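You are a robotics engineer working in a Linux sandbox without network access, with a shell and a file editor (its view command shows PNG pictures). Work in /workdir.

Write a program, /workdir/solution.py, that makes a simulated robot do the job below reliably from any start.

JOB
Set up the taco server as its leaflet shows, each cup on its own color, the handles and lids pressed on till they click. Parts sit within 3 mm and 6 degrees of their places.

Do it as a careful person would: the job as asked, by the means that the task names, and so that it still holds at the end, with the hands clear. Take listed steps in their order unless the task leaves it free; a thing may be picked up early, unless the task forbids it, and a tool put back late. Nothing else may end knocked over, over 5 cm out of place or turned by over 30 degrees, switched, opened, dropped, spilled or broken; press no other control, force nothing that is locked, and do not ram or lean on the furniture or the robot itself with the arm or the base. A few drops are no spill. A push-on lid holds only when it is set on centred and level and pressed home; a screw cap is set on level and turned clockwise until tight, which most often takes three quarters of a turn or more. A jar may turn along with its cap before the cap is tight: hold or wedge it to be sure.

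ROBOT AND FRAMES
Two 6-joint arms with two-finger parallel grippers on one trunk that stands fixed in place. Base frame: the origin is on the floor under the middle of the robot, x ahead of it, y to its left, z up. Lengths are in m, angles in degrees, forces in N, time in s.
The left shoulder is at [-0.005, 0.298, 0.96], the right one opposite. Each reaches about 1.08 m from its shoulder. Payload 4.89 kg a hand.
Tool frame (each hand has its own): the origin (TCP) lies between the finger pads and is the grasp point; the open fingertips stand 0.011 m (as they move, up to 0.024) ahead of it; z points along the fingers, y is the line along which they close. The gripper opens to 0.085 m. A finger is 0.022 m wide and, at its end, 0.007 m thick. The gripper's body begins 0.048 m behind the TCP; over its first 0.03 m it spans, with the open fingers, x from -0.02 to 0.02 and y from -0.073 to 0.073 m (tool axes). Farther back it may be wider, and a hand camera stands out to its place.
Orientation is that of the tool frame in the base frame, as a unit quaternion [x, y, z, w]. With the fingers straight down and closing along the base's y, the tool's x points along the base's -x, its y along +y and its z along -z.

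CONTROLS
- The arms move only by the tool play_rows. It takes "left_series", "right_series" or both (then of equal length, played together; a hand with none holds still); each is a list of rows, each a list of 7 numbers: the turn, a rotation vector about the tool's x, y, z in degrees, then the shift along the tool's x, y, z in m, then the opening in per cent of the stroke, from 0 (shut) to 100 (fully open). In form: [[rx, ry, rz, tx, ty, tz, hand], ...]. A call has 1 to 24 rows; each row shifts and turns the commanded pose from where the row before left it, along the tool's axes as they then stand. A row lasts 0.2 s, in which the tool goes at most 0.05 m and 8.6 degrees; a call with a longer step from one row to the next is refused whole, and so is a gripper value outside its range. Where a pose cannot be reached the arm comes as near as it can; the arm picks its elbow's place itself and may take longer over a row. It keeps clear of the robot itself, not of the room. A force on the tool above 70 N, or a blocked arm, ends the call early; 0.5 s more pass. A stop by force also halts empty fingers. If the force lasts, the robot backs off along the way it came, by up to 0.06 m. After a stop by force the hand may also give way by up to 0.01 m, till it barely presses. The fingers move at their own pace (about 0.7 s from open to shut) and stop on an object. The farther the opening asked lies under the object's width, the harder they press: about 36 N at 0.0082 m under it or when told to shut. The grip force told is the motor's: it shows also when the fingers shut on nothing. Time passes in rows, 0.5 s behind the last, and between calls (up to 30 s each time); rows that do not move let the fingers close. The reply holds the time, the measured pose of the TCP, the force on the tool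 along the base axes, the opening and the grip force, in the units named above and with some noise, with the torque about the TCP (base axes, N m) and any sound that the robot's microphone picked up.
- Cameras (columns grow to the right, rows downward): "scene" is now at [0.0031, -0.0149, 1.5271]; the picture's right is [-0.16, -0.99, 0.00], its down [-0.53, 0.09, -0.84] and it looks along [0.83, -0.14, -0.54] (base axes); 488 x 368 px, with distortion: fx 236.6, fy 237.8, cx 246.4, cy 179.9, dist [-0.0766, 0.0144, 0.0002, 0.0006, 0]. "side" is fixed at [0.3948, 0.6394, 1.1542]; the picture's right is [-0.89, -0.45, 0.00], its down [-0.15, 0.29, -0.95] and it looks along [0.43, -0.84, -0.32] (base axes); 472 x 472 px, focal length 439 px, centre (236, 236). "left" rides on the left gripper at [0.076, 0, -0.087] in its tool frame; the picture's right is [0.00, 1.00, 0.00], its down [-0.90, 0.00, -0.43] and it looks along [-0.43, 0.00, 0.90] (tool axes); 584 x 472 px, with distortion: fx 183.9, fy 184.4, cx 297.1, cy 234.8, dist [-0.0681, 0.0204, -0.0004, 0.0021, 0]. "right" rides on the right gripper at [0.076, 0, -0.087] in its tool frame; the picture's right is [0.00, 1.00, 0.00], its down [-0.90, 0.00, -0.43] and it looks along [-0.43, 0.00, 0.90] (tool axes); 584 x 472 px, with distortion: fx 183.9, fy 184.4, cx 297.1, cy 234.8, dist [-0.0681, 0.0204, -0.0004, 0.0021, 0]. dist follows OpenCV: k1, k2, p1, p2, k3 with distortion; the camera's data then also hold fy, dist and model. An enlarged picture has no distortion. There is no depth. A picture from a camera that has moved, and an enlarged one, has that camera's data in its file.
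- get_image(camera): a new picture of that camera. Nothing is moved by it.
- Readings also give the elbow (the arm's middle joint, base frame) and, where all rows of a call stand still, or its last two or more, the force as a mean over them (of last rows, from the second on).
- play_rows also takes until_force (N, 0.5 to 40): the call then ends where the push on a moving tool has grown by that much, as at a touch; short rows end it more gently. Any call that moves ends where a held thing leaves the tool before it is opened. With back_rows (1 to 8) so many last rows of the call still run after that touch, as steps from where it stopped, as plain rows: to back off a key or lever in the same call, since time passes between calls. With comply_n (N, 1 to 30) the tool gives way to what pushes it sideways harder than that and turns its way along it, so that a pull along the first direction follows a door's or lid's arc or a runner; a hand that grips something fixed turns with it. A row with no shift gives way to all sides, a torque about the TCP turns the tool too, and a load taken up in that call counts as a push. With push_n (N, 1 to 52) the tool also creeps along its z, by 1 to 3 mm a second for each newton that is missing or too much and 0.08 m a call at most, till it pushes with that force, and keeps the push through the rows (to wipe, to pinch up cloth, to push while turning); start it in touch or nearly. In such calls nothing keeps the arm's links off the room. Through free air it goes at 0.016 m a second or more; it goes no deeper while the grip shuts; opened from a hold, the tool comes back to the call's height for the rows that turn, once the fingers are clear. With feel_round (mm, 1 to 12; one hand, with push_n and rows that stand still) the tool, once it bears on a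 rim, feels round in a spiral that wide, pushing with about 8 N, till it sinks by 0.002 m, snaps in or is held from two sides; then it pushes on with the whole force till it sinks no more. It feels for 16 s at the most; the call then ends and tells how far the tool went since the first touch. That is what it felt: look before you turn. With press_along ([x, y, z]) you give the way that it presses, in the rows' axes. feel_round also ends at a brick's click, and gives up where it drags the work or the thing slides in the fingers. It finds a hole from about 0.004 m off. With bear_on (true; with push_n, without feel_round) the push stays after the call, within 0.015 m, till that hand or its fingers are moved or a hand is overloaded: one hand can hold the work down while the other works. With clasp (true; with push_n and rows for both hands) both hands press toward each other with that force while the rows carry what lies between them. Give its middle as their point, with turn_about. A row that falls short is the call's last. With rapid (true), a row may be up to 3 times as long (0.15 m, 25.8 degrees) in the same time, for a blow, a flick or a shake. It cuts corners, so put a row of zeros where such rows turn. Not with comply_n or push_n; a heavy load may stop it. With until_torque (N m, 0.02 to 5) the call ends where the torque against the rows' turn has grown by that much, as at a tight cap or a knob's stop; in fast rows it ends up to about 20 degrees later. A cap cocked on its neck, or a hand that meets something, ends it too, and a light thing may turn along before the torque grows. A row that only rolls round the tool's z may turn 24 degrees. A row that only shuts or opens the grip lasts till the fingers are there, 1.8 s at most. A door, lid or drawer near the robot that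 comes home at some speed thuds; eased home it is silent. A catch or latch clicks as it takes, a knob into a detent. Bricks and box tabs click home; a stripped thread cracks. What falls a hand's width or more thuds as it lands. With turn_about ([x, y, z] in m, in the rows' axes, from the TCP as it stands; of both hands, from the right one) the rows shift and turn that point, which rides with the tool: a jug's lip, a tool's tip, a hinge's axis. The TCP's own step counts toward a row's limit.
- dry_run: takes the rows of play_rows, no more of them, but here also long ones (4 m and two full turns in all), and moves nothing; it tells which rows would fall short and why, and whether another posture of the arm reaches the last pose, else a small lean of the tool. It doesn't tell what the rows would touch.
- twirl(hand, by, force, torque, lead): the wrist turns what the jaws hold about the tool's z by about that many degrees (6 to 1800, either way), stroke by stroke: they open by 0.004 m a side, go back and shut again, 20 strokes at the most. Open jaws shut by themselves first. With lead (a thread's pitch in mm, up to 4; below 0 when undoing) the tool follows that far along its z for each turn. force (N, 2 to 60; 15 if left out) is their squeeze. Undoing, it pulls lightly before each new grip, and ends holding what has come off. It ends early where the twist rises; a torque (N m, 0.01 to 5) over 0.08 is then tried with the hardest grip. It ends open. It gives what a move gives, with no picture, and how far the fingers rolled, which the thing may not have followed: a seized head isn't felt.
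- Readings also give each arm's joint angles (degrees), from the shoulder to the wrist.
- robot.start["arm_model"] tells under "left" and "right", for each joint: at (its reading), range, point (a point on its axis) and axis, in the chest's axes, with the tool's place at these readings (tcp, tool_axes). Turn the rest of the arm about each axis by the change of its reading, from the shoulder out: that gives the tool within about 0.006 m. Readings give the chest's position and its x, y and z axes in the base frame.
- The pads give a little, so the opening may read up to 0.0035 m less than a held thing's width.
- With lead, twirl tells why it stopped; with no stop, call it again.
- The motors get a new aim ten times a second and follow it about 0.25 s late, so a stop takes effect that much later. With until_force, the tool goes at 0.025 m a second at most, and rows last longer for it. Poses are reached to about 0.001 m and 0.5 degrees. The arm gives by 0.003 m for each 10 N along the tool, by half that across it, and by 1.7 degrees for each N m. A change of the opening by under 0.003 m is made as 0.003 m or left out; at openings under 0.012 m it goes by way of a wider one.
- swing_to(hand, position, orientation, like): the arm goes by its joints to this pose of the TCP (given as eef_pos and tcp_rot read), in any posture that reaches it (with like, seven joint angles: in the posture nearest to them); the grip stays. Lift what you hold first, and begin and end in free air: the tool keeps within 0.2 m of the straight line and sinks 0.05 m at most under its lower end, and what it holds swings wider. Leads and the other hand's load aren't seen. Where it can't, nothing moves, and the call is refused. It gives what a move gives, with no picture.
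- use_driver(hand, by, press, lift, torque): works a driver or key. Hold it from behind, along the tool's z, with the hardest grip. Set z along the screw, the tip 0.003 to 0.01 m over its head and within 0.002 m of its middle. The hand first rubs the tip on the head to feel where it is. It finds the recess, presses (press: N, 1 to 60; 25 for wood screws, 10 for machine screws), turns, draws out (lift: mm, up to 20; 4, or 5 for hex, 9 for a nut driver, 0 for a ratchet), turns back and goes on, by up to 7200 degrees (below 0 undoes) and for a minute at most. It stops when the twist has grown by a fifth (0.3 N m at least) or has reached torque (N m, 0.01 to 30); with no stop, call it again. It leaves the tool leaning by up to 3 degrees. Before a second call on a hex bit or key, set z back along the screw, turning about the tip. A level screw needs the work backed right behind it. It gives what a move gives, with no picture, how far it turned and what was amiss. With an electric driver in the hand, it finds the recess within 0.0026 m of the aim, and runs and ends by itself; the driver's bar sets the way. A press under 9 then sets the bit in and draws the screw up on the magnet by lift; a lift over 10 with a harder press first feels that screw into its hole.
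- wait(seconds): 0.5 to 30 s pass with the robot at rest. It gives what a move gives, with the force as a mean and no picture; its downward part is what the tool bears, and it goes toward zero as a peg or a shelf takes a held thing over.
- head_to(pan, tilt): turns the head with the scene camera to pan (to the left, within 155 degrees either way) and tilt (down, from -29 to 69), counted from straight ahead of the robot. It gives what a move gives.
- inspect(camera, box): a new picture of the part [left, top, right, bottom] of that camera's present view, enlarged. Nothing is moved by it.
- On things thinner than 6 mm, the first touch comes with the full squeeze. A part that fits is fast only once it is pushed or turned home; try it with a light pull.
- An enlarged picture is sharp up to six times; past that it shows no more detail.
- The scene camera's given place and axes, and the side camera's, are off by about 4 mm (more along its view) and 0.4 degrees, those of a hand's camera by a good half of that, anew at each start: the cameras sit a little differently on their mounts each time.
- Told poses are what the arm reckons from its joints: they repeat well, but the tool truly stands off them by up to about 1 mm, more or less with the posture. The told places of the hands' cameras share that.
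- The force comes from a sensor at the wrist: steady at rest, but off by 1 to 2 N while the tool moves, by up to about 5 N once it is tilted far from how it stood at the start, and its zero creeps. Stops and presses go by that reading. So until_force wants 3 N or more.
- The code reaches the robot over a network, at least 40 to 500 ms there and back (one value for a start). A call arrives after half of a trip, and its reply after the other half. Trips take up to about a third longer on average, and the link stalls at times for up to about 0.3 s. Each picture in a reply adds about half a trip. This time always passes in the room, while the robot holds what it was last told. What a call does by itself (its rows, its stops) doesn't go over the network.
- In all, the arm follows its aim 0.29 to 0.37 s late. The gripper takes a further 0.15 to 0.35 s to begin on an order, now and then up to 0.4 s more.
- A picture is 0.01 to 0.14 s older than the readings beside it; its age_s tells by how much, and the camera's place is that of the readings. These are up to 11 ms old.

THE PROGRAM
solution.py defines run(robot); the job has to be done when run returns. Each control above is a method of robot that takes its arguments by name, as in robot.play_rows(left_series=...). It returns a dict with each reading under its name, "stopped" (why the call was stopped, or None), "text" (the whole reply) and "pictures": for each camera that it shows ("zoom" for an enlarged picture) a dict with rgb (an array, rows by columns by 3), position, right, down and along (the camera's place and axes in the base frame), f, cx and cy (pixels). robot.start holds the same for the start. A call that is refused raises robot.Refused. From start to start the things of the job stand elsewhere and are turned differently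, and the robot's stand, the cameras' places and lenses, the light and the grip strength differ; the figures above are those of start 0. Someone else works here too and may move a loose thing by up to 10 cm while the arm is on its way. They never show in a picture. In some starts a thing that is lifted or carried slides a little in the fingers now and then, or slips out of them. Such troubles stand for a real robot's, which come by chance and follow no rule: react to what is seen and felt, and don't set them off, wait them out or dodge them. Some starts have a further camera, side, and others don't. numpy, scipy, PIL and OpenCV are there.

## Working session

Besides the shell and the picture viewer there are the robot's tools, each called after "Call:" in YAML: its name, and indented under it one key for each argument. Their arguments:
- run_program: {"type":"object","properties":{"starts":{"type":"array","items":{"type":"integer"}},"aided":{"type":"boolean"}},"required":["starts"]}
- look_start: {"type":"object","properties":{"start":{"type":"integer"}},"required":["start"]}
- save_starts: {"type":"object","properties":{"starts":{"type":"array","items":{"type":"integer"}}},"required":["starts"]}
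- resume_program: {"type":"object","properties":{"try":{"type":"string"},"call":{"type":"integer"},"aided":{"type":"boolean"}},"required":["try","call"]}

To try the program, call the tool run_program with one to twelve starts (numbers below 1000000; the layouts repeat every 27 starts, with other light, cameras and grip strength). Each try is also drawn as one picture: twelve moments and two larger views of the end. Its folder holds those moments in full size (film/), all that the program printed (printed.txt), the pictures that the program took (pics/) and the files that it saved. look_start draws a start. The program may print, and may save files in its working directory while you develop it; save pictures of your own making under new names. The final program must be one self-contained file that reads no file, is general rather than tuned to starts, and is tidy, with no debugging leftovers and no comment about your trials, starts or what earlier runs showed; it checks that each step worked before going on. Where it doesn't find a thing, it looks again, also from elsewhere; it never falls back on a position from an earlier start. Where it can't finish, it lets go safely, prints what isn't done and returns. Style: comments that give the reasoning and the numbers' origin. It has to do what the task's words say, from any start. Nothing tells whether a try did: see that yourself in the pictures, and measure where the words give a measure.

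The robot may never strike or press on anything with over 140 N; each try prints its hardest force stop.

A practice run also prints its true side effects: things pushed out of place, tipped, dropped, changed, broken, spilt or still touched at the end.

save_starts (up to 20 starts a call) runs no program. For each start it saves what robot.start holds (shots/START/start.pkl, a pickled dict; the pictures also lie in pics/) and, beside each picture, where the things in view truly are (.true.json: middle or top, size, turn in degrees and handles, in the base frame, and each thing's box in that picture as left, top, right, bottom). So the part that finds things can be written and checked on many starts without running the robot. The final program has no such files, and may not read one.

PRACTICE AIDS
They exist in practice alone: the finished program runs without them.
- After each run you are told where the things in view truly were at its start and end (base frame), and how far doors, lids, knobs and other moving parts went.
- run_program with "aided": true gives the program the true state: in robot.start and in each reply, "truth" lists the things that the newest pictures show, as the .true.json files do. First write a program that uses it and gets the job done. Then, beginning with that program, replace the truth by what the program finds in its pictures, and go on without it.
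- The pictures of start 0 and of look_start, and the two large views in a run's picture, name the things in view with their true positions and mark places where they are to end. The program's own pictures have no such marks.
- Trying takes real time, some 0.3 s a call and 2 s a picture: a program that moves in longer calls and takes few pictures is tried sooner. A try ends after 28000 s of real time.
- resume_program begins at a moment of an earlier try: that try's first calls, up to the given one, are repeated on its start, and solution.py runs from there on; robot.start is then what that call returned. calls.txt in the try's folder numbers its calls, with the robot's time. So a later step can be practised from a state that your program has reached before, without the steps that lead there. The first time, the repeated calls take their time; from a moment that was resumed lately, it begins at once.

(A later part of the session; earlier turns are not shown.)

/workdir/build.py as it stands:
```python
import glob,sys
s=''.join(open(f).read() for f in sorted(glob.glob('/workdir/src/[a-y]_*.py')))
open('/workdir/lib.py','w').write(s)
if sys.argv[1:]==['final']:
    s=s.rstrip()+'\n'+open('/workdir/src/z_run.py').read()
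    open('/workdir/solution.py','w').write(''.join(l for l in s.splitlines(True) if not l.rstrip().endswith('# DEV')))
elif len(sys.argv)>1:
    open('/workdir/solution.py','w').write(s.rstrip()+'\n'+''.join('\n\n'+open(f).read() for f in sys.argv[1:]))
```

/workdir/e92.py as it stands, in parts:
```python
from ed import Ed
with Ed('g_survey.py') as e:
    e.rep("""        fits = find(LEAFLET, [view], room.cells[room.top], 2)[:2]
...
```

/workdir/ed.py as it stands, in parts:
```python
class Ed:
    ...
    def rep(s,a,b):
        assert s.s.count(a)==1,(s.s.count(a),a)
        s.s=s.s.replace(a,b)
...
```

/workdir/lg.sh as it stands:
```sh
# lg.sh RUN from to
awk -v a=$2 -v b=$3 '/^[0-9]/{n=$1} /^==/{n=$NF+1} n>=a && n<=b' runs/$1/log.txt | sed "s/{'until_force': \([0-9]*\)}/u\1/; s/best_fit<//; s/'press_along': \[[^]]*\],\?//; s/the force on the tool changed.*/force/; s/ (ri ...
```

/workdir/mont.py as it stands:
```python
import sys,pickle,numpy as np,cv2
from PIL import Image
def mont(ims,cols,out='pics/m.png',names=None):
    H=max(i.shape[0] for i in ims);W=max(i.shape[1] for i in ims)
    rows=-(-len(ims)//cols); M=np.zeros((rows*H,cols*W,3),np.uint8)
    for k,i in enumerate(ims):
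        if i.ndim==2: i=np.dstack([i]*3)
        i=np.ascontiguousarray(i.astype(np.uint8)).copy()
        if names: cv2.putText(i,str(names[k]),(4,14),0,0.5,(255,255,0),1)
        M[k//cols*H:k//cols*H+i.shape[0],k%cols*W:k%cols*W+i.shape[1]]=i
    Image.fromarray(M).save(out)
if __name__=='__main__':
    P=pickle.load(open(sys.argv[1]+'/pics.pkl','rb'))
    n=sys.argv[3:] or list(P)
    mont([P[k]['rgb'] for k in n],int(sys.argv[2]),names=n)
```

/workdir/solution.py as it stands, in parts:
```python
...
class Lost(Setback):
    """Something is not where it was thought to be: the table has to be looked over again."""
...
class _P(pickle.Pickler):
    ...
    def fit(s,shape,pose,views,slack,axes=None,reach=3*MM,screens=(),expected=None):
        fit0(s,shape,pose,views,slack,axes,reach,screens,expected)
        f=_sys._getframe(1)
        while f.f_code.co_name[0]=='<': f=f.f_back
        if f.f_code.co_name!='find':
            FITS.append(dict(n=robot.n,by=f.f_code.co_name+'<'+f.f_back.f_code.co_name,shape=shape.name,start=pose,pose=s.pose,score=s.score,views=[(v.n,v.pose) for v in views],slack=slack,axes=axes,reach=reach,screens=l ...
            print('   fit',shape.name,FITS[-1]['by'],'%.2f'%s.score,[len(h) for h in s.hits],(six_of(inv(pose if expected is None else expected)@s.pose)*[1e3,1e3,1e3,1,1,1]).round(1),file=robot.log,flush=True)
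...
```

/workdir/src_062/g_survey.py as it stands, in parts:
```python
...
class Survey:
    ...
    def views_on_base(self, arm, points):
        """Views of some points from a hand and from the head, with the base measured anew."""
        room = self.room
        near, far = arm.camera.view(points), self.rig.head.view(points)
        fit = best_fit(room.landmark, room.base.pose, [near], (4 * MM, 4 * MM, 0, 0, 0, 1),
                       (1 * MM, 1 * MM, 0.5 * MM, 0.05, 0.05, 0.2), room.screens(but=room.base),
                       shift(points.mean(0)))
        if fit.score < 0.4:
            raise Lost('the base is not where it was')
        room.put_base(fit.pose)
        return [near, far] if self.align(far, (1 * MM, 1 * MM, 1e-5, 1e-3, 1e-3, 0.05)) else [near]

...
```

```bash
cd /workdir && bash lg.sh 063_start318 323 395 | grep -v 'find_anyhow' | cut -c1-190 | grep -v ' w .0... .[0-3] $' | head -70
```

```text
== spoon 323
>> spoon tilt 0 at [ .952 -.371 .79 ] seat(r w4 t0>0 c10) 0s
 misfit spoon [-0. 0. -0.] .0
324 r 12 23.9 [.9516, -.3707, .8876] F [.3, .1, -.6] w .02 .2 
 fit spoon look .72 [42] [ 0. .3 -0. 0. -0. -.1]
 fit spoon look .74 [42] [-0. .5 -0. .2 -.1 -.8]
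328 r 1 .0 [.952, -.3709, .8374] F [.2, .0, -.3] w .0043 27.1 
329 r 5 .0 [.9521, -.3709, .8617] F [.2, -.5, -.7] w .0 22.1 
!! Trying again: the spoon did not come along.
330 r 4 .0 [.952, -.3709, .8615] F [.4, -.1, -.8] w .0 22.2 
 fit spoon free_fit<close_look .85 [43, 41, 48, 48] [ 0. -.2 .3 -.1 -0. 0. ]
 fit spoon free_fit<close_look .65 [35, 41, 46, 46] [ .2 -1.8 .4 -3.7 -.2 -1.7]
 fit spoon free_fit<close_look .05 [13, 12, 9, 6] [ 1.6 0. 0. 0. -1.1 0. ]
 fit spoon free_fit<close_look .05 [13, 12, 9, 6] [-1.6 -0. 0. -0. 1.1 0. ]
 fit base views_on_base .72 [198] [-.4 .3 -.1 -0. -0. -0. ]
 fit base views_on_base .72 [198] [-.5 .3 -.2 -0. -0. 0. ]
 fit base align<views_on_base .71 [267] [ .1 -.1 -0. -0. -0. 0. ]
 fit divider is_home .86 [73, 89] [-0. 0. 0. -0. 0. .1]
 fit divider is_home .84 [78, 98] [-.1 -0. .1 -0. .1 .1]
 misfit divider [ 0. .4 -.4] .7
 fit divider is_home .76 [79, 98] [-0. 0. 0. 0. -0. 0.]
 fit divider is_home .76 [79, 99] [ 0. 0. .1 0. -0. 0. ]
 misfit divider [-.1 .1 -.1] .4
 fit divider is_home .73 [87, 98] [ 0. -0. 0. -0. -0. 0.]
 fit divider is_home .72 [87, 98] [ 0. -.1 0. -0. -0. 0. ]
 misfit divider [-0. 0. -.2] .3
 fit divider is_home .75 [89, 98] [ 0. 0. 0. 0. -0. 0.]
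 fit divider is_home .74 [88, 99] [0. .2 .2 .3 0. 0. ]
 misfit divider [ .4 .2 -.3] .1
 fit tie rod is_home .54 [56, 57] [-0. 0. -.1 -0. -0. -0. ]
 fit tie rod is_home .55 [56, 57] [-0. 0. -.1 -0. -.2 -.2]
 misfit tie rod [-.2 .7 -1.1] .1
 fit handle is_home .74 [60, 48] [ .1 -0. 0. -0. -.1 -0. ]
 fit handle is_home .74 [60, 49] [ .3 -.1 .1 -0. -.5 -.2]
 misfit handle [ .1 -0. 0. ] .1
 fit handle is_home .64 [58, 40] [-.2 .1 -0. -0. -0. -0. ]
 fit handle is_home .65 [58, 40] [-.3 .1 0. -.1 0. -.2]
 misfit handle [-.2 .1 -0. ] .0
 fit lid is_home .70 [51, 56] [-.3 1. 0. .1 0. 0. ]
 fit lid is_home .73 [51, 56] [-.4 1.1 .1 .5 .3 0. ]
 misfit lid [-.3 1. 0. ] .1
 fit lid is_home .79 [51, 53] [-.2 .6 .2 0. 0. -0. ]
 fit lid is_home .80 [51, 53] [-.3 .6 .5 -0. .2 -0. ]
 misfit lid [-.2 .6 .2] .0
 fit lid is_home .78 [54, 56] [ .2 .1 .2 0. -0. -0. ]
 fit lid is_home .78 [54, 56] [ .1 -.1 .7 -0. -0. -0. ]
 misfit lid [.2 .1 .2] .0
 fit spoon is_home .84 [36, 48] [-.1 .2 -0. .1 -0. 0. ]
 fit spoon is_home .86 [36, 48] [ .1 .5 -.1 .3 -.2 -0. ]
 misfit spoon [-.4 -.3 -.8] .6
 fit spoon is_home .69 [41, 48] [-.1 .1 -0. .1 0. -0. ]
 fit spoon is_home .72 [41, 48] [ .1 .6 0. .7 -.1 -.1]
 misfit spoon [ .4 -.4 -1. ] .5
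== spoon 353
 misfit spoon [-24.5 136.6 -1.6] 5.8
>> spoon tilt 1 at [ .952 -.371 .79 ] seat(r w4 t1>0 c24) 0s
 misfit spoon [-0. 0. 0.] .0
354 r 19 23.9 [.9516, -.3715, .8868] F [.1, .1, -.1] w .02 .0 
 fit spoon look .94 [42] [ 0. -0. -0. -0. 0. 0.]
 fit spoon look .94 [42] [ 0. -0. -0. -0. .1 .4]
358 r 1 .0 [.9512, -.3716, .8367] F [.3, .0, .3] w .0041 27.4 
359 r 5 .0 [.9513, -.3712, .8621] F [.2, -.2, -.7] w .0 25.0 stopped in row 5: the held thing left the tool 
!! Trying again: the spoon did not come along.
360 r 4 .0 [.9513, -.3712, .862] F [.0, .1, -.6] w .0 24.8 
 fit spoon free_fit<close_look .85 [43, 42, 48, 48] [-.1 -.1 -0. -.1 -.1 -0. ]
 fit spoon free_fit<close_look .64 [35, 41, 46, 46] [ .2 -1.8 .2 -3.7 .1 .5]
 fit spoon free_fit<close_look .05 [13, 12, 9, 6] [-1.1 -0. .1 -0. .7 -0. ]
 fit spoon free_fit<close_look .05 [13, 12, 9, 6] [ 1.1 0. .1 0. -.7 -0. ]
 fit base views_on_base .72 [202] [ .1 -0. -.1 -0. -0. 0. ]
 fit base views_on_base .72 [202] [ .1 -0. -0. -0. -0. 0. ]
```

```bash
cd /workdir && sed -n 975,1000p runs/063_start318/log.txt | cut -c1-170; grep 'fit base views_on_base' runs/063_start318/log.txt | awk '{print $4}' | sort -n | head -8 | tr '\n' ' '; ls runs/063_start318/pics | awk -F_ '$1>=388 && $1<=394' | grep png
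```

```text
   fit lid best_fit<is_home 0.78 [54, 56] [ 0.2 -0.1  0.6 -0.  -0.1 -0. ]
   misfit lid [0.3 0.1 0.2] 0.0
   fit spoon best_fit<is_home 0.85 [36, 48] [ 0.   0.1 -0.   0.1 -0.   0. ]
   fit spoon best_fit<is_home 0.86 [36, 48] [ 0.3  0.5 -0.   0.5 -0.3 -0.1]
   misfit spoon [-0.4 -0.3 -0.8] 0.7
   fit spoon best_fit<is_home 0.68 [41, 48] [-0.  -0.  -0.   0.1 -0.  -0. ]
   fit spoon best_fit<is_home 0.70 [41, 48] [ 0.1  0.3  0.1  0.5 -0.1 -0.1]
   misfit spoon [ 0.4 -0.5 -1. ] 0.5
== spoon 384
   misfit spoon [-24.9 136.5  -1.7] 2.5
>> spoon tilt 1 at [ 0.952 -0.371  0.79 ] seat(r w4 t7>7 c39) 56s
   misfit spoon [ 0. -0. -0.] 0.0
385 r 19 23.9  [0.9505, -0.3774, 0.8875] F [0.2, -0.1, 0.1] w 0.02 0.1   
   fit spoon best_fit<look 0.67 [16] [-0.  -0.3  0.  -0.  -0.  -0. ]
   fit spoon best_fit<look 0.71 [16] [-0.  -1.4  0.  -0.7 -0.  -0.1]
387 r 4 19.2  [0.9505, -0.3775, 0.8875] F [0.2, -0.2, -0.2] w 0.0159 0.1   
388 r 4 19.2 {'until_force': 10} [0.9509, -0.3707, 0.8382] F [0.0, 0.0, 0.5] w 0.0159 0.0   
389 r 1 0.0  [0.9509, -0.3708, 0.8384] F [0.1, -0.3, 0.4] w 0.0041 27.3   
390 r 5 0.0  [0.9511, -0.3709, 0.8635] F [-0.4, -0.2, -0.3] w 0.0041 27.0   
391 r 10 0.0  [0.8148, -0.3936, 0.8677] F [0.3, 0.1, 0.0] w 0.0041 27.2   
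   fit base best_fit<views_on_base 0.40 [9] [ 0.1 -0.3 -0.  -0.  -0.   0. ]
   fit base best_fit<views_on_base 0.40 [9] [ 0.2 -0.4  0.  -0.  -0.   0. ]
!! Trying again: the base is not where it was.
394 r 4 0.0  [0.8148, -0.3936, 0.8677] F [0.3, 0.3, 0.1] w 0.0041 27.4   
395 r 10 0.0  [0.9507, -0.3706, 0.8629] F [0.1, 0.1, -0.1] w 0.0041 27.7   
396 r 10 0.0 {'until_force': 6} [0.951, -0.3712, 0.8384] F [-0.2, -0.3, 1.7] w 0.0041 27.3   
388_zoom.png
390_zoom.png
392_zoom.png
394_zoom.png
```

```bash
cd /workdir && grep -n -E '^(38[4-9]|39[0-9]|4[0-4][0-9]) ' runs/063_start318/calls.txt | grep inspect | head -5; ls runs/063_start318/pics | awk -F_ '$1>=380 && $1<=420' | grep png | tr '\n' ' '; sed -n 1000,1140p runs/063_start318/log.txt | grep -E '>>|==|views_on_base|to go' | cut -c1-150 | head -20; grep -h 'fit base best_fit<views_on_base' runs/05[789]*/log.txt runs/063*/log.txt | awk '{gsub(/[\[\]]/,"",$5); print $5, $4}' | sort -n | head -30 | tr '\n' ';'; sed -n 150,282p src/c_vision.py
```

```text
384:384 789.0 s inspect
386:386 824.4 s inspect
392:392 835.9 s inspect
393:393 836.3 s inspect
400:400 851.8 s inspect
381_zoom.png 383_zoom.png 384_zoom.png 386_zoom.png 388_zoom.png 390_zoom.png 392_zoom.png 394_zoom.png 395_zoom.png 397_zoom.png 407_zoom.png 410_zoom.png 412_zoom.png 414_zoom.png 416_zoom.png 417_zoom.png 419_zoom.png    fit base best_fit<views_on_base 0.73 [199] [-0. -0. -0. -0. -0.  0.]
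   fit base best_fit<views_on_base 0.73 [199] [-0. -0. -0. -0. -0.  0.]
   fit base align<views_on_base 0.72 [266] [ 0. -0.  0.  0.  0. -0.]
== spoon 445
>> spoon tilt 3 at [ 0.951 -0.372  0.79 ] seat(r w4 t8>8 c50) 53s
9 0.40;9 0.40;11 0.52;11 0.53;11 0.53;11 0.53;11 0.54;11 0.54;12 0.53;12 0.59;13 0.60;13 0.61;13 0.62;13 0.63;13 0.64;13 0.65;14 0.59;14 0.60;14 0.60;14 0.60;14 0.64;14 0.64;14 0.64;14 0.64;14 0.64;14 0.64;14 0.65;14 0.65;14 0.66;14 0.66;        """Search along each normal. Gives the offsets of edges, and how sure each is (0 to 1)."""
        steps = np.arange(-reach - 1, reach + 2)
        grid = (pixels[:, None] + steps[:, None] * normals[:, None]).astype(np.float32)
        across, down = [cv2.remap(slope, grid, None, cv2.INTER_CUBIC) for slope in self.slopes]
        cos, sin = normals.T[..., None, None]
        along = across * cos + down * sin
        strength, askew = norm(along), norm(down * cos - across * sin)
        # Sharpening leaves weak echoes beside a strong edge.
        rival = ndimage.maximum_filter1d(strength, 7, axis=1) + 1e-6
        # A shadow's rim is a broad slope: only what rises above its surroundings counts.
        sharp = np.maximum(strength - 1.5 * ndimage.grey_opening(strength, (1, 9)), 0)
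        sure = sharp ** 4 / (sharp ** 4 + self.least_edge ** 4)
        sure *= np.minimum(2 * strength / rival, 1) ** 2 * (askew < 0.6 * strength)
        sure *= along.sum(-1) * darker[:, None] <= 0
        before, here, after = strength[:, :-2], strength[:, 1:-1], strength[:, 2:]
        peak = (here > before) & (here >= after)
        between = 0.5 * (after - before) / np.maximum(2 * here - before - after, 1e-6)
        return steps[1:-1] + between * peak, sure[:, 1:-1] * peak


def outline(wire, local):
    """A wire model as a camera sees it, for its pose (or poses) in the camera's frame.

    Gives the edge points, the normals of the planes through the eye that touch
    the part there, and whether each sample faces the camera.
    """
    centre, tangent = carry(local, wire[:, :3]), swing(local, wire[:, 3:6])
    side = np.cross(tangent, unit(centre))
    faces = sum(dot(swing(local, wire[:, i:i + 3]), centre) <= 0 for i in (6, 9))
    facing = np.where(wire[:, 13], faces == wire[:, 13], faces > 0) & (norm(side) > 0.3)
    side = unit(side)
    return centre + wire[:, 12:13] * side, side, facing


class Trace:
    """The edges that one view shows near a wire model at a given pose."""

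    def __init__(self, shape, pose, view, reach, screens=()):
        local = inv(view.pose) @ pose
        points, side, shown = outline(shape.wire, local)
        pixels = view.flatten(points)
        shown &= view.contains(pixels)
        world = carry(view.pose, points)
        shown &= ~view.hides(world, screens)
        for place, boxes in shape.blinds:
            shown &= ray_share(view.eye, world, pose @ place, boxes) > 1
        self.view, self.shown = view, shown
        self.points = carry(inv(local), points[shown])
        self.pixels, self.normals = pixels[shown], unit(side[shown, :2])
        self.scale = view.f / max(carry(local, shape.middle)[2], 0.05)  # pixels a metre
        self.offsets = self.sure = np.zeros((0, 1))
        if shown.any():
            self.offsets, self.sure = view.edges_near(
                self.pixels, self.normals, shape.wire[shown, 14], int(reach * self.scale) + 3)

    def displacement(self, pose):
        """How far each sample moves along its normal, in pixels, with the part at pose."""
        return dot(self.view.pixels(carry(pose, self.points)) - self.pixels, self.normals)

    def pull(self, now, blur):
        """The edge that draws each sample, its weight, and how well the sample sits on it.

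        An edge counts less the farther off it lies; blur (m) sets how fast.
        """
        spread = max(blur * self.scale, 0.8)
        votes = self.sure * np.exp(-0.5 * ((self.offsets - now[:, None]) / spread) ** 2)
        total = votes.sum(1)
        goal = (votes * self.offsets).sum(1) / np.maximum(total, 1e-9)
        return goal, np.sqrt(total / (total + 0.25)) / spread, votes.max(1)


class Fit:
    """A wire model's pose, fitted to the edges in some views.

    slack holds six tolerances (three shifts, three turns) about the expected pose,
    along the given axes; a tiny one keeps that motion out of the fit. The edges
    draw the model first from afar (reach), then only from close by.
    """

    FINE = 0.4 * MM

    def __init__(self, shape, pose, views, slack, axes=None, reach=3 * MM, screens=(),
                 expected=None):
        expected = pose if expected is None else expected
        pivot = shift(carry(expected, shape.middle)) if axes is None else axes
        rest, slack = inv(pivot) @ expected, np.asarray(slack, float)
        six = six_of(inv(pivot) @ pose @ inv(rest))
        probes = np.vstack([np.zeros(6), np.diag([1e-5] * 3 + [1e-2] * 3)])
        for blur in [*np.geomspace(reach, self.FINE, 4), self.FINE]:
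            traces = [Trace(shape, pose, view, 2.5 * blur, screens) for view in views]
            for _ in range(4):
                # Neighbouring samples err alike, so the expectation weighs three times.
                rows, gaps = [np.diag(3 / slack)], [-3 * six / slack]
                poses = pivot @ motion(six + probes) @ rest
                for trace in traces:
                    moved = trace.displacement(poses)
                    goal, weight, _ = trace.pull(moved[0], blur)
                    rows.append((moved[1:] - moved[0]).T / probes.sum(0) * weight[:, None])
                    gaps.append((goal - moved[0]) * weight)
                six = six + np.linalg.lstsq(np.vstack(rows), np.concatenate(gaps), rcond=None)[0]
            pose = pivot @ motion(six) @ rest
        self.shape, self.pose, self.traces = shape, pose, traces
        self.hits = [trace.pull(trace.displacement(pose), 1.5 * self.FINE)[2] for trace in traces]
        self.seen = sum(map(len, self.hits))
        # The share of the visible samples that lie on an edge; a handful proves nothing.
        self.score = sum(map(np.sum, self.hits)) / max(self.seen, 20)


def mount_error(views, base):
    """How a hand's camera truly sits, from its views of the base in several postures.

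    Only the true mount puts the base at one and the same place in all of them.
    Gives the correction to the camera's told pose, and the base's pose.
    """
    fits = [Fit(BASE, base, [view], [0.01] * 3 + [2] * 3, reach=5 * MM) for view in views]
    fits = [fit for fit in fits if fit.score > 0.5]
    if len(fits) < len(views) - 1:
        raise Setback('the base is not clear in the pictures')
    pulls = [fit.traces[0].pull(fit.traces[0].displacement(fit.pose), Fit.FINE) for fit in fits]

    def misfit(values):
        error, pose = motion(values[:6]), base @ motion(values[6:])
        gaps = [values[:6] / ([3 * MM] * 3 + [0.3] * 3), pose[2, :2] / 2e-4]
        for fit, (goal, weight, _) in zip(fits, pulls):
            told = fit.traces[0].view.pose
            seen = told @ inv(told @ error) @ pose
            gaps.append((fit.traces[0].displacement(seen) - goal) * weight / 3)
        return np.concatenate(gaps)

    values = least_squares(misfit, np.zeros(12), x_scale=([MM] * 3 + [0.2] * 3) * 2).x
    return motion(values[:6]), base @ motion(values[6:])
```

```bash
cd /workdir && cat rec.py | head -40; cat t73.py; for f in runs/05[789]*/log.txt runs/063*/log.txt; do awk '/^== /{s=$2} /fit base best_fit<views_on_base/{gsub(/[\[\]]/,"",$5); if ($5+0<25) print s}' $f; done | sort | uniq -c
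```

```text
import pickle,glob,sys
exec(open('/workdir/lib.py').read()); exec(open('/workdir/viz.py').read()); exec(open('/workdir/dev_log.py').read())
from mont import mont
np.set_printoptions(precision=2,suppress=True,linewidth=200)
class Lazy(dict):
    def __getitem__(s,n):
        d=dict.__getitem__(s,n); v=View(dict(d,rgb=cv2.imdecode(d['png'],1)),d['pose'],d['screens'],d['cast'] if 'cast' in d else s.casts.get(d['cam'],np.float32(1))); v.n,v.cam,v.tool,v.truth=d['n'],d['cam'],d['tool'],d['truth']; return v
def rec(run):
    import os
    files=sorted(glob.glob(f'/workdir/runs/{run}/views*.pkl'))
    if files:
        V=Lazy(); V.casts={}; sp='/workdir/shots/%s/start.pkl'%run.split('start')[1]
        if os.path.exists(sp):
            class R_: start=pickle.load(open(sp,'rb'))
            r=Rig(R_); V.casts={c.name:c.cast for c in (r.head,r.arms[0].camera,r.arms[1].camera)}
        for f in files:
            f=open(f,'rb')
            while f.peek(1): d=pickle.load(f); V[d['n']]=d
        return V,pickle.load(open(f'/workdir/runs/{run}/rec.pkl','rb'))['fits']
    D=pickle.load(open(f'/workdir/runs/{run}/rec.pkl','rb')); V={}
    for d in D['views']:
        v=View(d,d['pose'],d['screens']); v.n,v.cam,v.tool,v.truth=d['n'],d['cam'],d['tool'],d['truth']; V[v.n]=v
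    return V,D['fits']
def state(run,name='survey.pkl',robot=None):
    s=undump(f'/workdir/runs/{run}/{name}',robot)
    for p in s.room.parts: p.skin=skin(p.shape)
    if not hasattr(s.room,'low'): s.room.low=s.room.top&False
    for a in s.rig.arms: a.aim=getattr(a,'aim',a.pose)
    r=s.room; r.stand=getattr(r,"stand",r.top&False)
    for p in r.parts: p.astray=getattr(p,"astray",False); p.berths=getattr(p,"berths",[]); p.trail=getattr(p,"trail",0*Z)
    if not hasattr(r,'front'):
        c=r.cells[r.top]; r.strange=r.top&False; r.roof=np.zeros(r.top.shape)
        n=-r.walls[1][1]; r.put_front(c[np.argmin(c@n)]+FRONT_FIX*n,n)
        r.front=r.front@shift(carry(inv(r.front),r.base.middle)*Y)
        r.strange=ndimage.binary_opening(r.top&~r.bare&~r.low&(r.distance_from(r.parts)>0.06),iterations=4)&(r.cells[...,1]>r.base.middle[1]+.4)
    if hasattr(s,'survey'): s.survey.missed=getattr(s.survey,'missed',set())
    for st in getattr(s,'steps',()):
        for q in st: q.failed_grips=getattr(q,'failed_grips',[])
    return s
FRONT_FIX=.008
# t73.py RUN:n ...: the 3 views at or before call n, one row each
from rec import *
rows=[]
for a in sys.argv[1:]:
    run,n=a.split(':'); V,F=rec(run); ks=[k for k in sorted(V) if k<=int(n)][-3:]; print(run,ks)
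    rows.append(np.hstack([cv2.resize(cv2.imdecode(dict.__getitem__(V,k)['png'],1),(400,320)) for k in ks]))
cv2.imwrite('/tmp/o.png',np.vstack(rows)[...,::-1])
     16 handle
    164 spoon
     12 tie
```

```bash
cd /workdir && ls runs/063_start318/*.pkl | head -3; ls runs/063_start318 | grep views; python3 -c "
from mont import *
ims=[np.array(Image.open('runs/063_start318/pics/%d_zoom.png'%n).convert('RGB')) for n in (395,397)]
mont([cv2.resize(i,(500,400)) for i in ims],2,'/tmp/m.png')"; python3 t73.py 063_start318:393 2>&1 | tail -1; df -h /workdir | tail -1
```

```text
runs/063_start318/job118.pkl
runs/063_start318/job144.pkl
runs/063_start318/job160.pkl
views000.pkl
views001.pkl
views002.pkl
views003.pkl
views004.pkl
views005.pkl
063_start318 [386, 392, 393]
/dev/vda        252G   34G   48G  42% /
```

View /tmp/o.png

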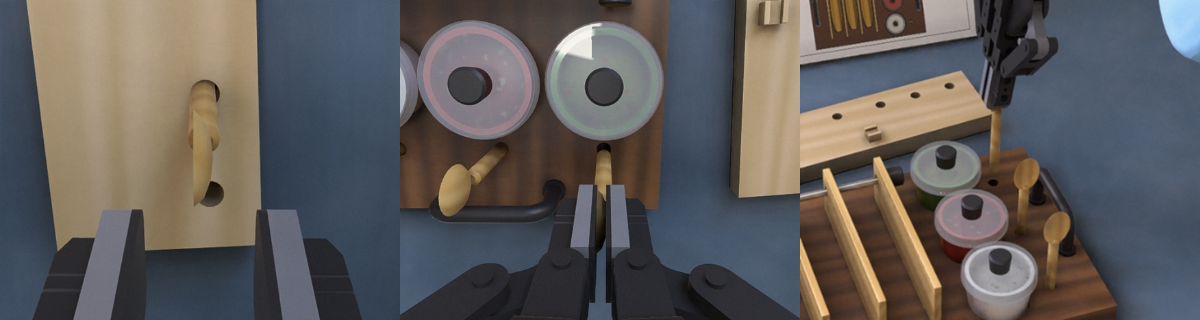

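```bash
cd /workdir && cat > e101.py <<'EOF'
from ed import Ed
with Ed('g_survey.py') as e:
    e.rep('''        if fit.score < 0.4:
            raise Lost('the base is not where it was')''','''        if fit.score < (0.4 if fit.seen > 15 else 0.25):  # little of it may show past the lids
            raise Lost('the base is not where it was')''')
EOF
python3 e101.py; python3 build.py final; cp solution.py final_065.py; cp -r src src_065; python3 -m pyflakes solution.py 2>&1 | head; awk 'length>100' solution.py | wc -l; grep -n -E 'DEV|LOG|truth|open\(|pickle' solution.py; wc -l solution.py; python3 -c "import solution"
```

```text
python3.13: No module named pyflakes
0
2700:    def reopen(self, seat, reason):
2722:                    self.reopen(seat, setback)
2757:                    self.reopen(seat, setback)
2780 solution.py
```

Call:
run_program:
  starts: [405,410,415,420,425,430]

```text
start 405: the program ran to its end; ended at 1040 s after 501 calls; force stops 0; side effects: none; picture: runs/065_start405/film.png
truly, at the start (base frame, m): taco server base middle [0.776, -0.265, 0.75], turned -91.0 degrees; rack divider middle [0.699, 0.065, 0.77], turned -98.0 degrees; rack divider middle [0.694, 0.03, 0.77], turned -98.0 degrees; rack divider middle [0.689, -0.006, 0.77], turned -98.0 degrees; rack divider middle [0.684, -0.042, 0.77], turned -98.0 degrees; taco shell middle [0.69, 0.136, 0.767], turned 100.0 degrees; taco shell middle [0.882, 0.007, 0.775], turned -86.0 degrees; taco shell middle [0.886, -0.047, 0.775], turned -86.0 degrees; tie rod middle [0.908, -0.29, 0.766], turned -180.0 degrees; guacamole cup middle [0.725, -0.484, 0.759], turned 88.0 degrees; dip spoon middle [0.948, -0.35, 0.79], turned -90.0 degrees; salsa cup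 middle [0.805, -0.681, 0.759], turned 119.0 degrees; dip spoon middle [0.948, -0.385, 0.79], turned -90.0 degrees; sour cream cup middle [0.82, -0.586, 0.759], turned 76.0 degrees; dip spoon middle [0.948, -0.42, 0.79], turned -90.0 degrees; carrying handle middle [0.943, 0.158, 0.747], turned 166.0 degrees
truly, at the end (base frame, m): taco server base middle [0.775, -0.265, 0.75], turned -91.0 degrees; rack divider middle [0.775, -0.285, 0.776], turned -91.0 degrees; rack divider middle [0.775, -0.242, 0.776], turned -90.0 degrees; rack divider middle [0.776, -0.197, 0.776], turned -90.0 degrees; rack divider middle [0.777, -0.153, 0.776], turned -90.0 degrees; taco shell middle [0.775, -0.219, 0.787], turned 90.0 degrees; taco shell middle [0.776, -0.175, 0.787], turned -90.0 degrees; taco shell middle [0.776, -0.264, 0.787], turned -90.0 degrees; tie rod middle [0.845, -0.224, 0.785], turned 179.0 degrees; guacamole cup middle [0.84, -0.342, 0.77], turned 129.0 degrees; dip spoon middle [0.711, -0.385, 0.791], turned -90.0 degrees; salsa cup middle [0.776, -0.341, 0.77], turned 165.0 degrees; dip spoon middle [0.774, -0.385, 0.791], turned -91.0 degrees; sour cream cup middle [0.711, -0.341, 0.77], turned 98.0 degrees; dip spoon middle [0.838, -0.386, 0.791], turned -90.0 degrees; carrying handle middle [0.774, -0.413, 0.774], turned 90.0 degrees
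Trying again: stopped in row 5 (right hand): the held thing left the tool; the commanded pose is now the measured one.
The taco server is set up.

start 410: the program ran to its end; ended at 816 s after 445 calls; force stops 0; side effects: none; picture: runs/065_start410/film.png
truly, at the start (base frame, m): taco server base middle [0.737, -0.327, 0.75], turned -99.0 degrees; rack divider middle [0.691, 0.017, 0.77], turned -86.0 degrees; rack divider middle [0.693, -0.019, 0.77], turned -86.0 degrees; rack divider middle [0.696, -0.055, 0.77], turned -86.0 degrees; rack divider middle [0.698, -0.091, 0.77], turned -86.0 degrees; taco shell middle [0.924, 0.036, 0.775], turned -91.0 degrees; taco shell middle [0.923, -0.018, 0.775], turned -91.0 degrees; taco shell middle [0.922, -0.072, 0.775], turned -91.0 degrees; tie rod middle [0.894, -0.342, 0.766], turned -179.0 degrees; guacamole cup middle [0.932, -0.577, 0.759], turned -94.0 degrees; dip spoon middle [0.936, -0.401, 0.79], turned -89.0 degrees; salsa cup middle [0.655, -0.576, 0.759], turned 145.0 degrees; dip spoon middle [0.937, -0.436, 0.79], turned -89.0 degrees; sour cream cup middle [0.755, -0.582, 0.759], turned -57.0 degrees; dip spoon middle [0.937, -0.471, 0.79], turned -89.0 degrees; carrying handle middle [0.932, -0.226, 0.771], turned 1.0 degrees
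truly, at the end (base frame, m): taco server base middle [0.737, -0.328, 0.75], turned -100.0 degrees; rack divider middle [0.733, -0.347, 0.776], turned -100.0 degrees; rack divider middle [0.741, -0.304, 0.776], turned -99.0 degrees; rack divider middle [0.748, -0.26, 0.776], turned -99.0 degrees; rack divider middle [0.755, -0.217, 0.776], turned -100.0 degrees; taco shell middle [0.751, -0.238, 0.787], turned -99.0 degrees; taco shell middle [0.737, -0.325, 0.787], turned -99.0 degrees; taco shell middle [0.744, -0.282, 0.787], turned -100.0 degrees; tie rod middle [0.812, -0.297, 0.785], turned 171.0 degrees; guacamole cup middle [0.788, -0.414, 0.77], turned -62.0 degrees; dip spoon middle [0.717, -0.446, 0.791], turned -100.0 degrees; salsa cup middle [0.725, -0.402, 0.77], turned 166.0 degrees; dip spoon middle [0.654, -0.435, 0.791], turned -100.0 degrees; sour cream cup middle [0.662, -0.391, 0.77], turned -47.0 degrees; dip spoon middle [0.78, -0.457, 0.791], turned -100.0 degrees; carrying handle middle [0.761, -0.182, 0.774], turned -100.0 degrees
The taco server is set up.

start 415: the program ran to its end; ended at 1169 s after 488 calls; force stops 0; side effects: none; picture: runs/065_start415/film.png
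truly, at the start (base frame, m): taco server base middle [0.741, -0.339, 0.75], turned -94.0 degrees; rack divider middle [0.7, 0.038, 0.77], turned -84.0 degrees; rack divider middle [0.703, 0.002, 0.77], turned -84.0 degrees; rack divider middle [0.707, -0.034, 0.77], turned -84.0 degrees; rack divider middle [0.711, -0.07, 0.77], turned -84.0 degrees; taco shell middle [0.896, -0.003, 0.775], turned -76.0 degrees; taco shell middle [0.91, -0.055, 0.775], turned -76.0 degrees; taco shell middle [0.923, -0.107, 0.775], turned -76.0 degrees; tie rod middle [0.912, -0.332, 0.766], turned 175.0 degrees; guacamole cup middle [0.635, -0.581, 0.759], turned 63.0 degrees; dip spoon middle [0.947, -0.396, 0.79], turned -95.0 degrees; salsa cup middle [0.744, -0.57, 0.759], turned -35.0 degrees; dip spoon middle [0.944, -0.43, 0.79], turned -95.0 degrees; sour cream cup middle [0.715, -0.746, 0.759], turned -90.0 degrees; dip spoon middle [0.941, -0.465, 0.79], turned -95.0 degrees; carrying handle middle [0.961, -0.221, 0.771], turned -5.0 degrees
truly, at the end (base frame, m): taco server base middle [0.74, -0.34, 0.75], turned -95.0 degrees; rack divider middle [0.738, -0.359, 0.776], turned -95.0 degrees; rack divider middle [0.742, -0.316, 0.776], turned -95.0 degrees; rack divider middle [0.745, -0.272, 0.776], turned -95.0 degrees; rack divider middle [0.749, -0.228, 0.776], turned -95.0 degrees; taco shell middle [0.747, -0.25, 0.787], turned -95.0 degrees; taco shell middle [0.74, -0.337, 0.787], turned -95.0 degrees; taco shell middle [0.744, -0.294, 0.787], turned -95.0 degrees; tie rod middle [0.812, -0.303, 0.785], turned 175.0 degrees; guacamole cup middle [0.798, -0.421, 0.77], turned 117.0 degrees; dip spoon middle [0.667, -0.454, 0.791], turned -95.0 degrees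; salsa cup middle [0.734, -0.416, 0.77], turned -28.0 degrees; dip spoon middle [0.73, -0.459, 0.791], turned -95.0 degrees; sour cream cup middle [0.67, -0.41, 0.77], turned -62.0 degrees; dip spoon middle [0.793, -0.464, 0.791], turned -95.0 degrees; carrying handle middle [0.752, -0.192, 0.774], turned -95.0 degrees
Trying again: the jaws missed the lid.
The taco server is set up.

start 420: the program ran to its end; ended at 960 s after 461 calls; force stops 0; side effects: none; picture: runs/065_start420/film.png
truly, at the start (base frame, m): taco server base middle [0.721, -0.341, 0.75], turned -86.0 degrees; rack divider middle [0.713, 0.035, 0.77], turned -86.0 degrees; rack divider middle [0.715, -0.001, 0.77], turned -86.0 degrees; rack divider middle [0.717, -0.037, 0.77], turned -86.0 degrees; rack divider middle [0.72, -0.073, 0.77], turned -86.0 degrees; taco shell middle [0.888, 0.012, 0.775], turned -92.0 degrees; taco shell middle [0.927, 0.073, 0.767], turned 87.0 degrees; taco shell middle [0.884, -0.095, 0.775], turned -92.0 degrees; tie rod middle [0.908, -0.34, 0.766], turned -180.0 degrees; guacamole cup middle [0.637, -0.572, 0.759], turned 115.0 degrees; dip spoon middle [0.948, -0.4, 0.79], turned -90.0 degrees; salsa cup middle [0.957, -0.549, 0.759], turned 61.0 degrees; dip spoon middle [0.948, -0.435, 0.79], turned -90.0 degrees; sour cream cup middle [0.748, -0.696, 0.759], turned 73.0 degrees; dip spoon middle [0.948, -0.47, 0.79], turned -90.0 degrees; carrying handle middle [0.948, -0.225, 0.771], turned 0.0 degrees
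truly, at the end (base frame, m): taco server base middle [0.72, -0.341, 0.75], turned -85.0 degrees; rack divider middle [0.718, -0.317, 0.776], turned -85.0 degrees; rack divider middle [0.722, -0.36, 0.776], turned -85.0 degrees; rack divider middle [0.714, -0.273, 0.776], turned -85.0 degrees; rack divider middle [0.711, -0.229, 0.776], turned -85.0 degrees; taco shell middle [0.719, -0.338, 0.787], turned -85.0 degrees; taco shell middle [0.713, -0.251, 0.787], turned 94.0 degrees; taco shell middle [0.716, -0.294, 0.787], turned -85.0 degrees; tie rod middle [0.785, -0.293, 0.785], turned -175.0 degrees; guacamole cup middle [0.791, -0.412, 0.77], turned 106.0 degrees; dip spoon middle [0.73, -0.46, 0.791], turned -85.0 degrees; salsa cup middle [0.727, -0.416, 0.77], turned 79.0 degrees; dip spoon middle [0.793, -0.455, 0.791], turned -86.0 degrees; sour cream cup middle [0.663, -0.422, 0.77], turned 87.0 degrees; dip spoon middle [0.666, -0.465, 0.791], turned -85.0 degrees; carrying handle middle [0.708, -0.193, 0.774], turned -85.0 degrees
The taco server is set up.

start 425: the program ran to its end; ended at 975 s after 493 calls; force stops 0; side effects: none; picture: runs/065_start425/film.png
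truly, at the start (base frame, m): taco server base middle [0.717, -0.319, 0.75], turned 82.0 degrees; rack divider middle [0.701, 0.034, 0.77], turned -97.0 degrees; rack divider middle [0.696, -0.002, 0.77], turned -97.0 degrees; rack divider middle [0.691, -0.037, 0.77], turned -97.0 degrees; rack divider middle [0.687, -0.073, 0.77], turned -97.0 degrees; taco shell middle [0.881, 0.047, 0.775], turned -71.0 degrees; taco shell middle [0.898, -0.004, 0.775], turned -71.0 degrees; taco shell middle [0.915, -0.055, 0.775], turned -71.0 degrees; tie rod middle [0.884, -0.329, 0.766], turned 177.0 degrees; guacamole cup middle [0.736, -0.561, 0.759], turned 179.0 degrees; dip spoon middle [0.921, -0.391, 0.79], turned -93.0 degrees; salsa cup middle [0.835, -0.693, 0.759], turned -19.0 degrees; dip spoon middle [0.92, -0.426, 0.79], turned -93.0 degrees; sour cream cup middle [0.84, -0.549, 0.759], turned 29.0 degrees; dip spoon middle [0.918, -0.46, 0.79], turned -93.0 degrees; carrying handle middle [0.929, -0.216, 0.771], turned -3.0 degrees
truly, at the end (base frame, m): taco server base middle [0.714, -0.32, 0.75], turned 83.0 degrees; rack divider middle [0.701, -0.432, 0.776], turned 83.0 degrees; rack divider middle [0.706, -0.388, 0.776], turned 83.0 degrees; rack divider middle [0.711, -0.344, 0.776], turned 83.0 degrees; rack divider middle [0.717, -0.301, 0.776], turned 83.0 degrees; taco shell middle [0.704, -0.41, 0.787], turned -97.0 degrees; taco shell middle [0.715, -0.323, 0.787], turned -97.0 degrees; taco shell middle [0.709, -0.366, 0.787], turned -97.0 degrees; tie rod middle [0.641, -0.354, 0.785], turned -7.0 degrees; guacamole cup middle [0.661, -0.237, 0.77], turned -149.0 degrees; dip spoon middle [0.793, -0.209, 0.791], turned 83.0 degrees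; salsa cup middle [0.724, -0.245, 0.77], turned 20.0 degrees; dip spoon middle [0.728, -0.202, 0.791], turned 83.0 degrees; sour cream cup middle [0.787, -0.253, 0.77], turned 53.0 degrees; dip spoon middle [0.665, -0.194, 0.791], turned 83.0 degrees; carrying handle middle [0.697, -0.467, 0.774], turned -97.0 degrees
Trying again: the lid is not where it was.
The taco server is set up.

start 430: the program ran to its end; ended at 784 s after 439 calls; force stops 0; side effects: none; picture: runs/065_start430/film.png
truly, at the start (base frame, m): taco server base middle [0.755, -0.316, 0.75], turned -89.0 degrees; rack divider middle [0.68, 0.023, 0.77], turned -92.0 degrees; rack divider middle [0.679, -0.013, 0.77], turned -92.0 degrees; rack divider middle [0.678, -0.049, 0.77], turned -92.0 degrees; rack divider middle [0.676, -0.085, 0.77], turned -92.0 degrees; taco shell middle [0.869, 0.05, 0.775], turned -96.0 degrees; taco shell middle [0.863, -0.004, 0.775], turned -96.0 degrees; taco shell middle [0.857, -0.057, 0.775], turned -96.0 degrees; tie rod middle [0.908, -0.34, 0.766], turned -180.0 degrees; guacamole cup middle [0.903, -0.761, 0.759], turned 11.0 degrees; dip spoon middle [0.948, -0.4, 0.79], turned -90.0 degrees; salsa cup middle [1.01, -0.661, 0.759], turned 51.0 degrees; dip spoon middle [0.948, -0.435, 0.79], turned -90.0 degrees; sour cream cup middle [0.861, -0.546, 0.759], turned 96.0 degrees; dip spoon middle [0.948, -0.47, 0.79], turned -90.0 degrees; carrying handle middle [0.992, -0.162, 0.747], turned -175.0 degrees
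truly, at the end (base frame, m): taco server base middle [0.755, -0.316, 0.75], turned -89.0 degrees; rack divider middle [0.756, -0.335, 0.776], turned -89.0 degrees; rack divider middle [0.755, -0.291, 0.776], turned -89.0 degrees; rack divider middle [0.754, -0.247, 0.776], turned -89.0 degrees; rack divider middle [0.753, -0.204, 0.776], turned -89.0 degrees; taco shell middle [0.753, -0.226, 0.787], turned -89.0 degrees; taco shell middle [0.755, -0.314, 0.787], turned -89.0 degrees; taco shell middle [0.754, -0.269, 0.787], turned -89.0 degrees; tie rod middle [0.824, -0.272, 0.785], turned -179.0 degrees; guacamole cup middle [0.822, -0.39, 0.77], turned 106.0 degrees; dip spoon middle [0.694, -0.437, 0.791], turned -89.0 degrees; salsa cup middle [0.757, -0.392, 0.77], turned 59.0 degrees; dip spoon middle [0.758, -0.436, 0.791], turned -89.0 degrees; sour cream cup middle [0.693, -0.393, 0.77], turned 97.0 degrees; dip spoon middle [0.822, -0.435, 0.791], turned -89.0 degrees; carrying handle middle [0.752, -0.168, 0.774], turned 91.0 degrees
The taco server is set up.
```

```bash
cd /workdir && cat endz.py; python3 endz.py 065; cat chk.py | head -30
```

```text
# endz.py RUNPREFIX: montage of the last hand-camera zoom of each try
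import glob,sys,json
from PIL import Image, ImageDraw
ds=sorted(glob.glob('runs/%s*'%sys.argv[1])); W=620
M=Image.new('RGB',(W*3,W*((len(ds)+2)//3)))
for i,d in enumerate(ds):
    fs=sorted(glob.glob(d+'/pics/*zoom.png'),key=lambda f:int(f.split('/')[-1].split('_')[0]))[-2:]
    f=min(fs,key=lambda f:json.load(open(f[:-3]+'json'))['position'][2])
    im=Image.open(f); s=W/max(im.size); im=im.resize((int(im.width*s),int(im.height*s)))
    ImageDraw.Draw(im).text((4,4),d,fill=(255,0,0)); M.paste(im,(W*(i%3),W*(i//3)))
M.save('/tmp/end_%s.png'%sys.argv[1])
# chk.py RUNPREFIX: worst true offset (mm, deg) of the listed parts in the last picture
import pickle,glob,sys,numpy as np
W={'sour':-64,'sals':0,'guac':64}
P={'rack':[(x,0,776) for x in(-112,-68,-24,20)],'taco':[(x,0,787) for x in(-90,-46,-2)],'tie ':[(-42,69,785.5)],'dip ':[(120,y,791) for y in W.values()],'carr':[(x,0,774) for x in(-148,148)],**{k:[(76,y,770)] for k,y in W.items()}}
for d in sorted(glob.glob('runs/%s*'%sys.argv[1])):
    h=open(sorted(glob.glob(d+'/views*.pkl'))[-1],'rb')
    while h.peek(1): T=pickle.load(h)['truth']
    g=lambda t:np.array(t[[k for k in t if 'middle' in k or 'cent' in k][0]]); y=lambda t:t[[k for k in t if 'turn' in k or 'yaw' in k][0]]
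    b=[t for t in T if 'base' in t['name']][0]; a=np.radians(y(b)); R=np.array([[np.cos(a),np.sin(a),0],[-np.sin(a),np.cos(a),0],[0,0,1]]); o=[]
    for t in T:
        k=t['name'][:4]
        if t is b or k not in P: continue
        p=R@(g(t)-g(b)*(1,1,0))*1e3; o.append((min(np.linalg.norm(p-q) for q in P[k]),abs((y(t)-y(b)+90)%180-90)*(k in('rack','taco','dip ','carr')),k))
    print(d[5:],len(o),'%.1f %s'%max(o)[::2],'%.0f'%max(e[1] for e in o),end=' | ')
```

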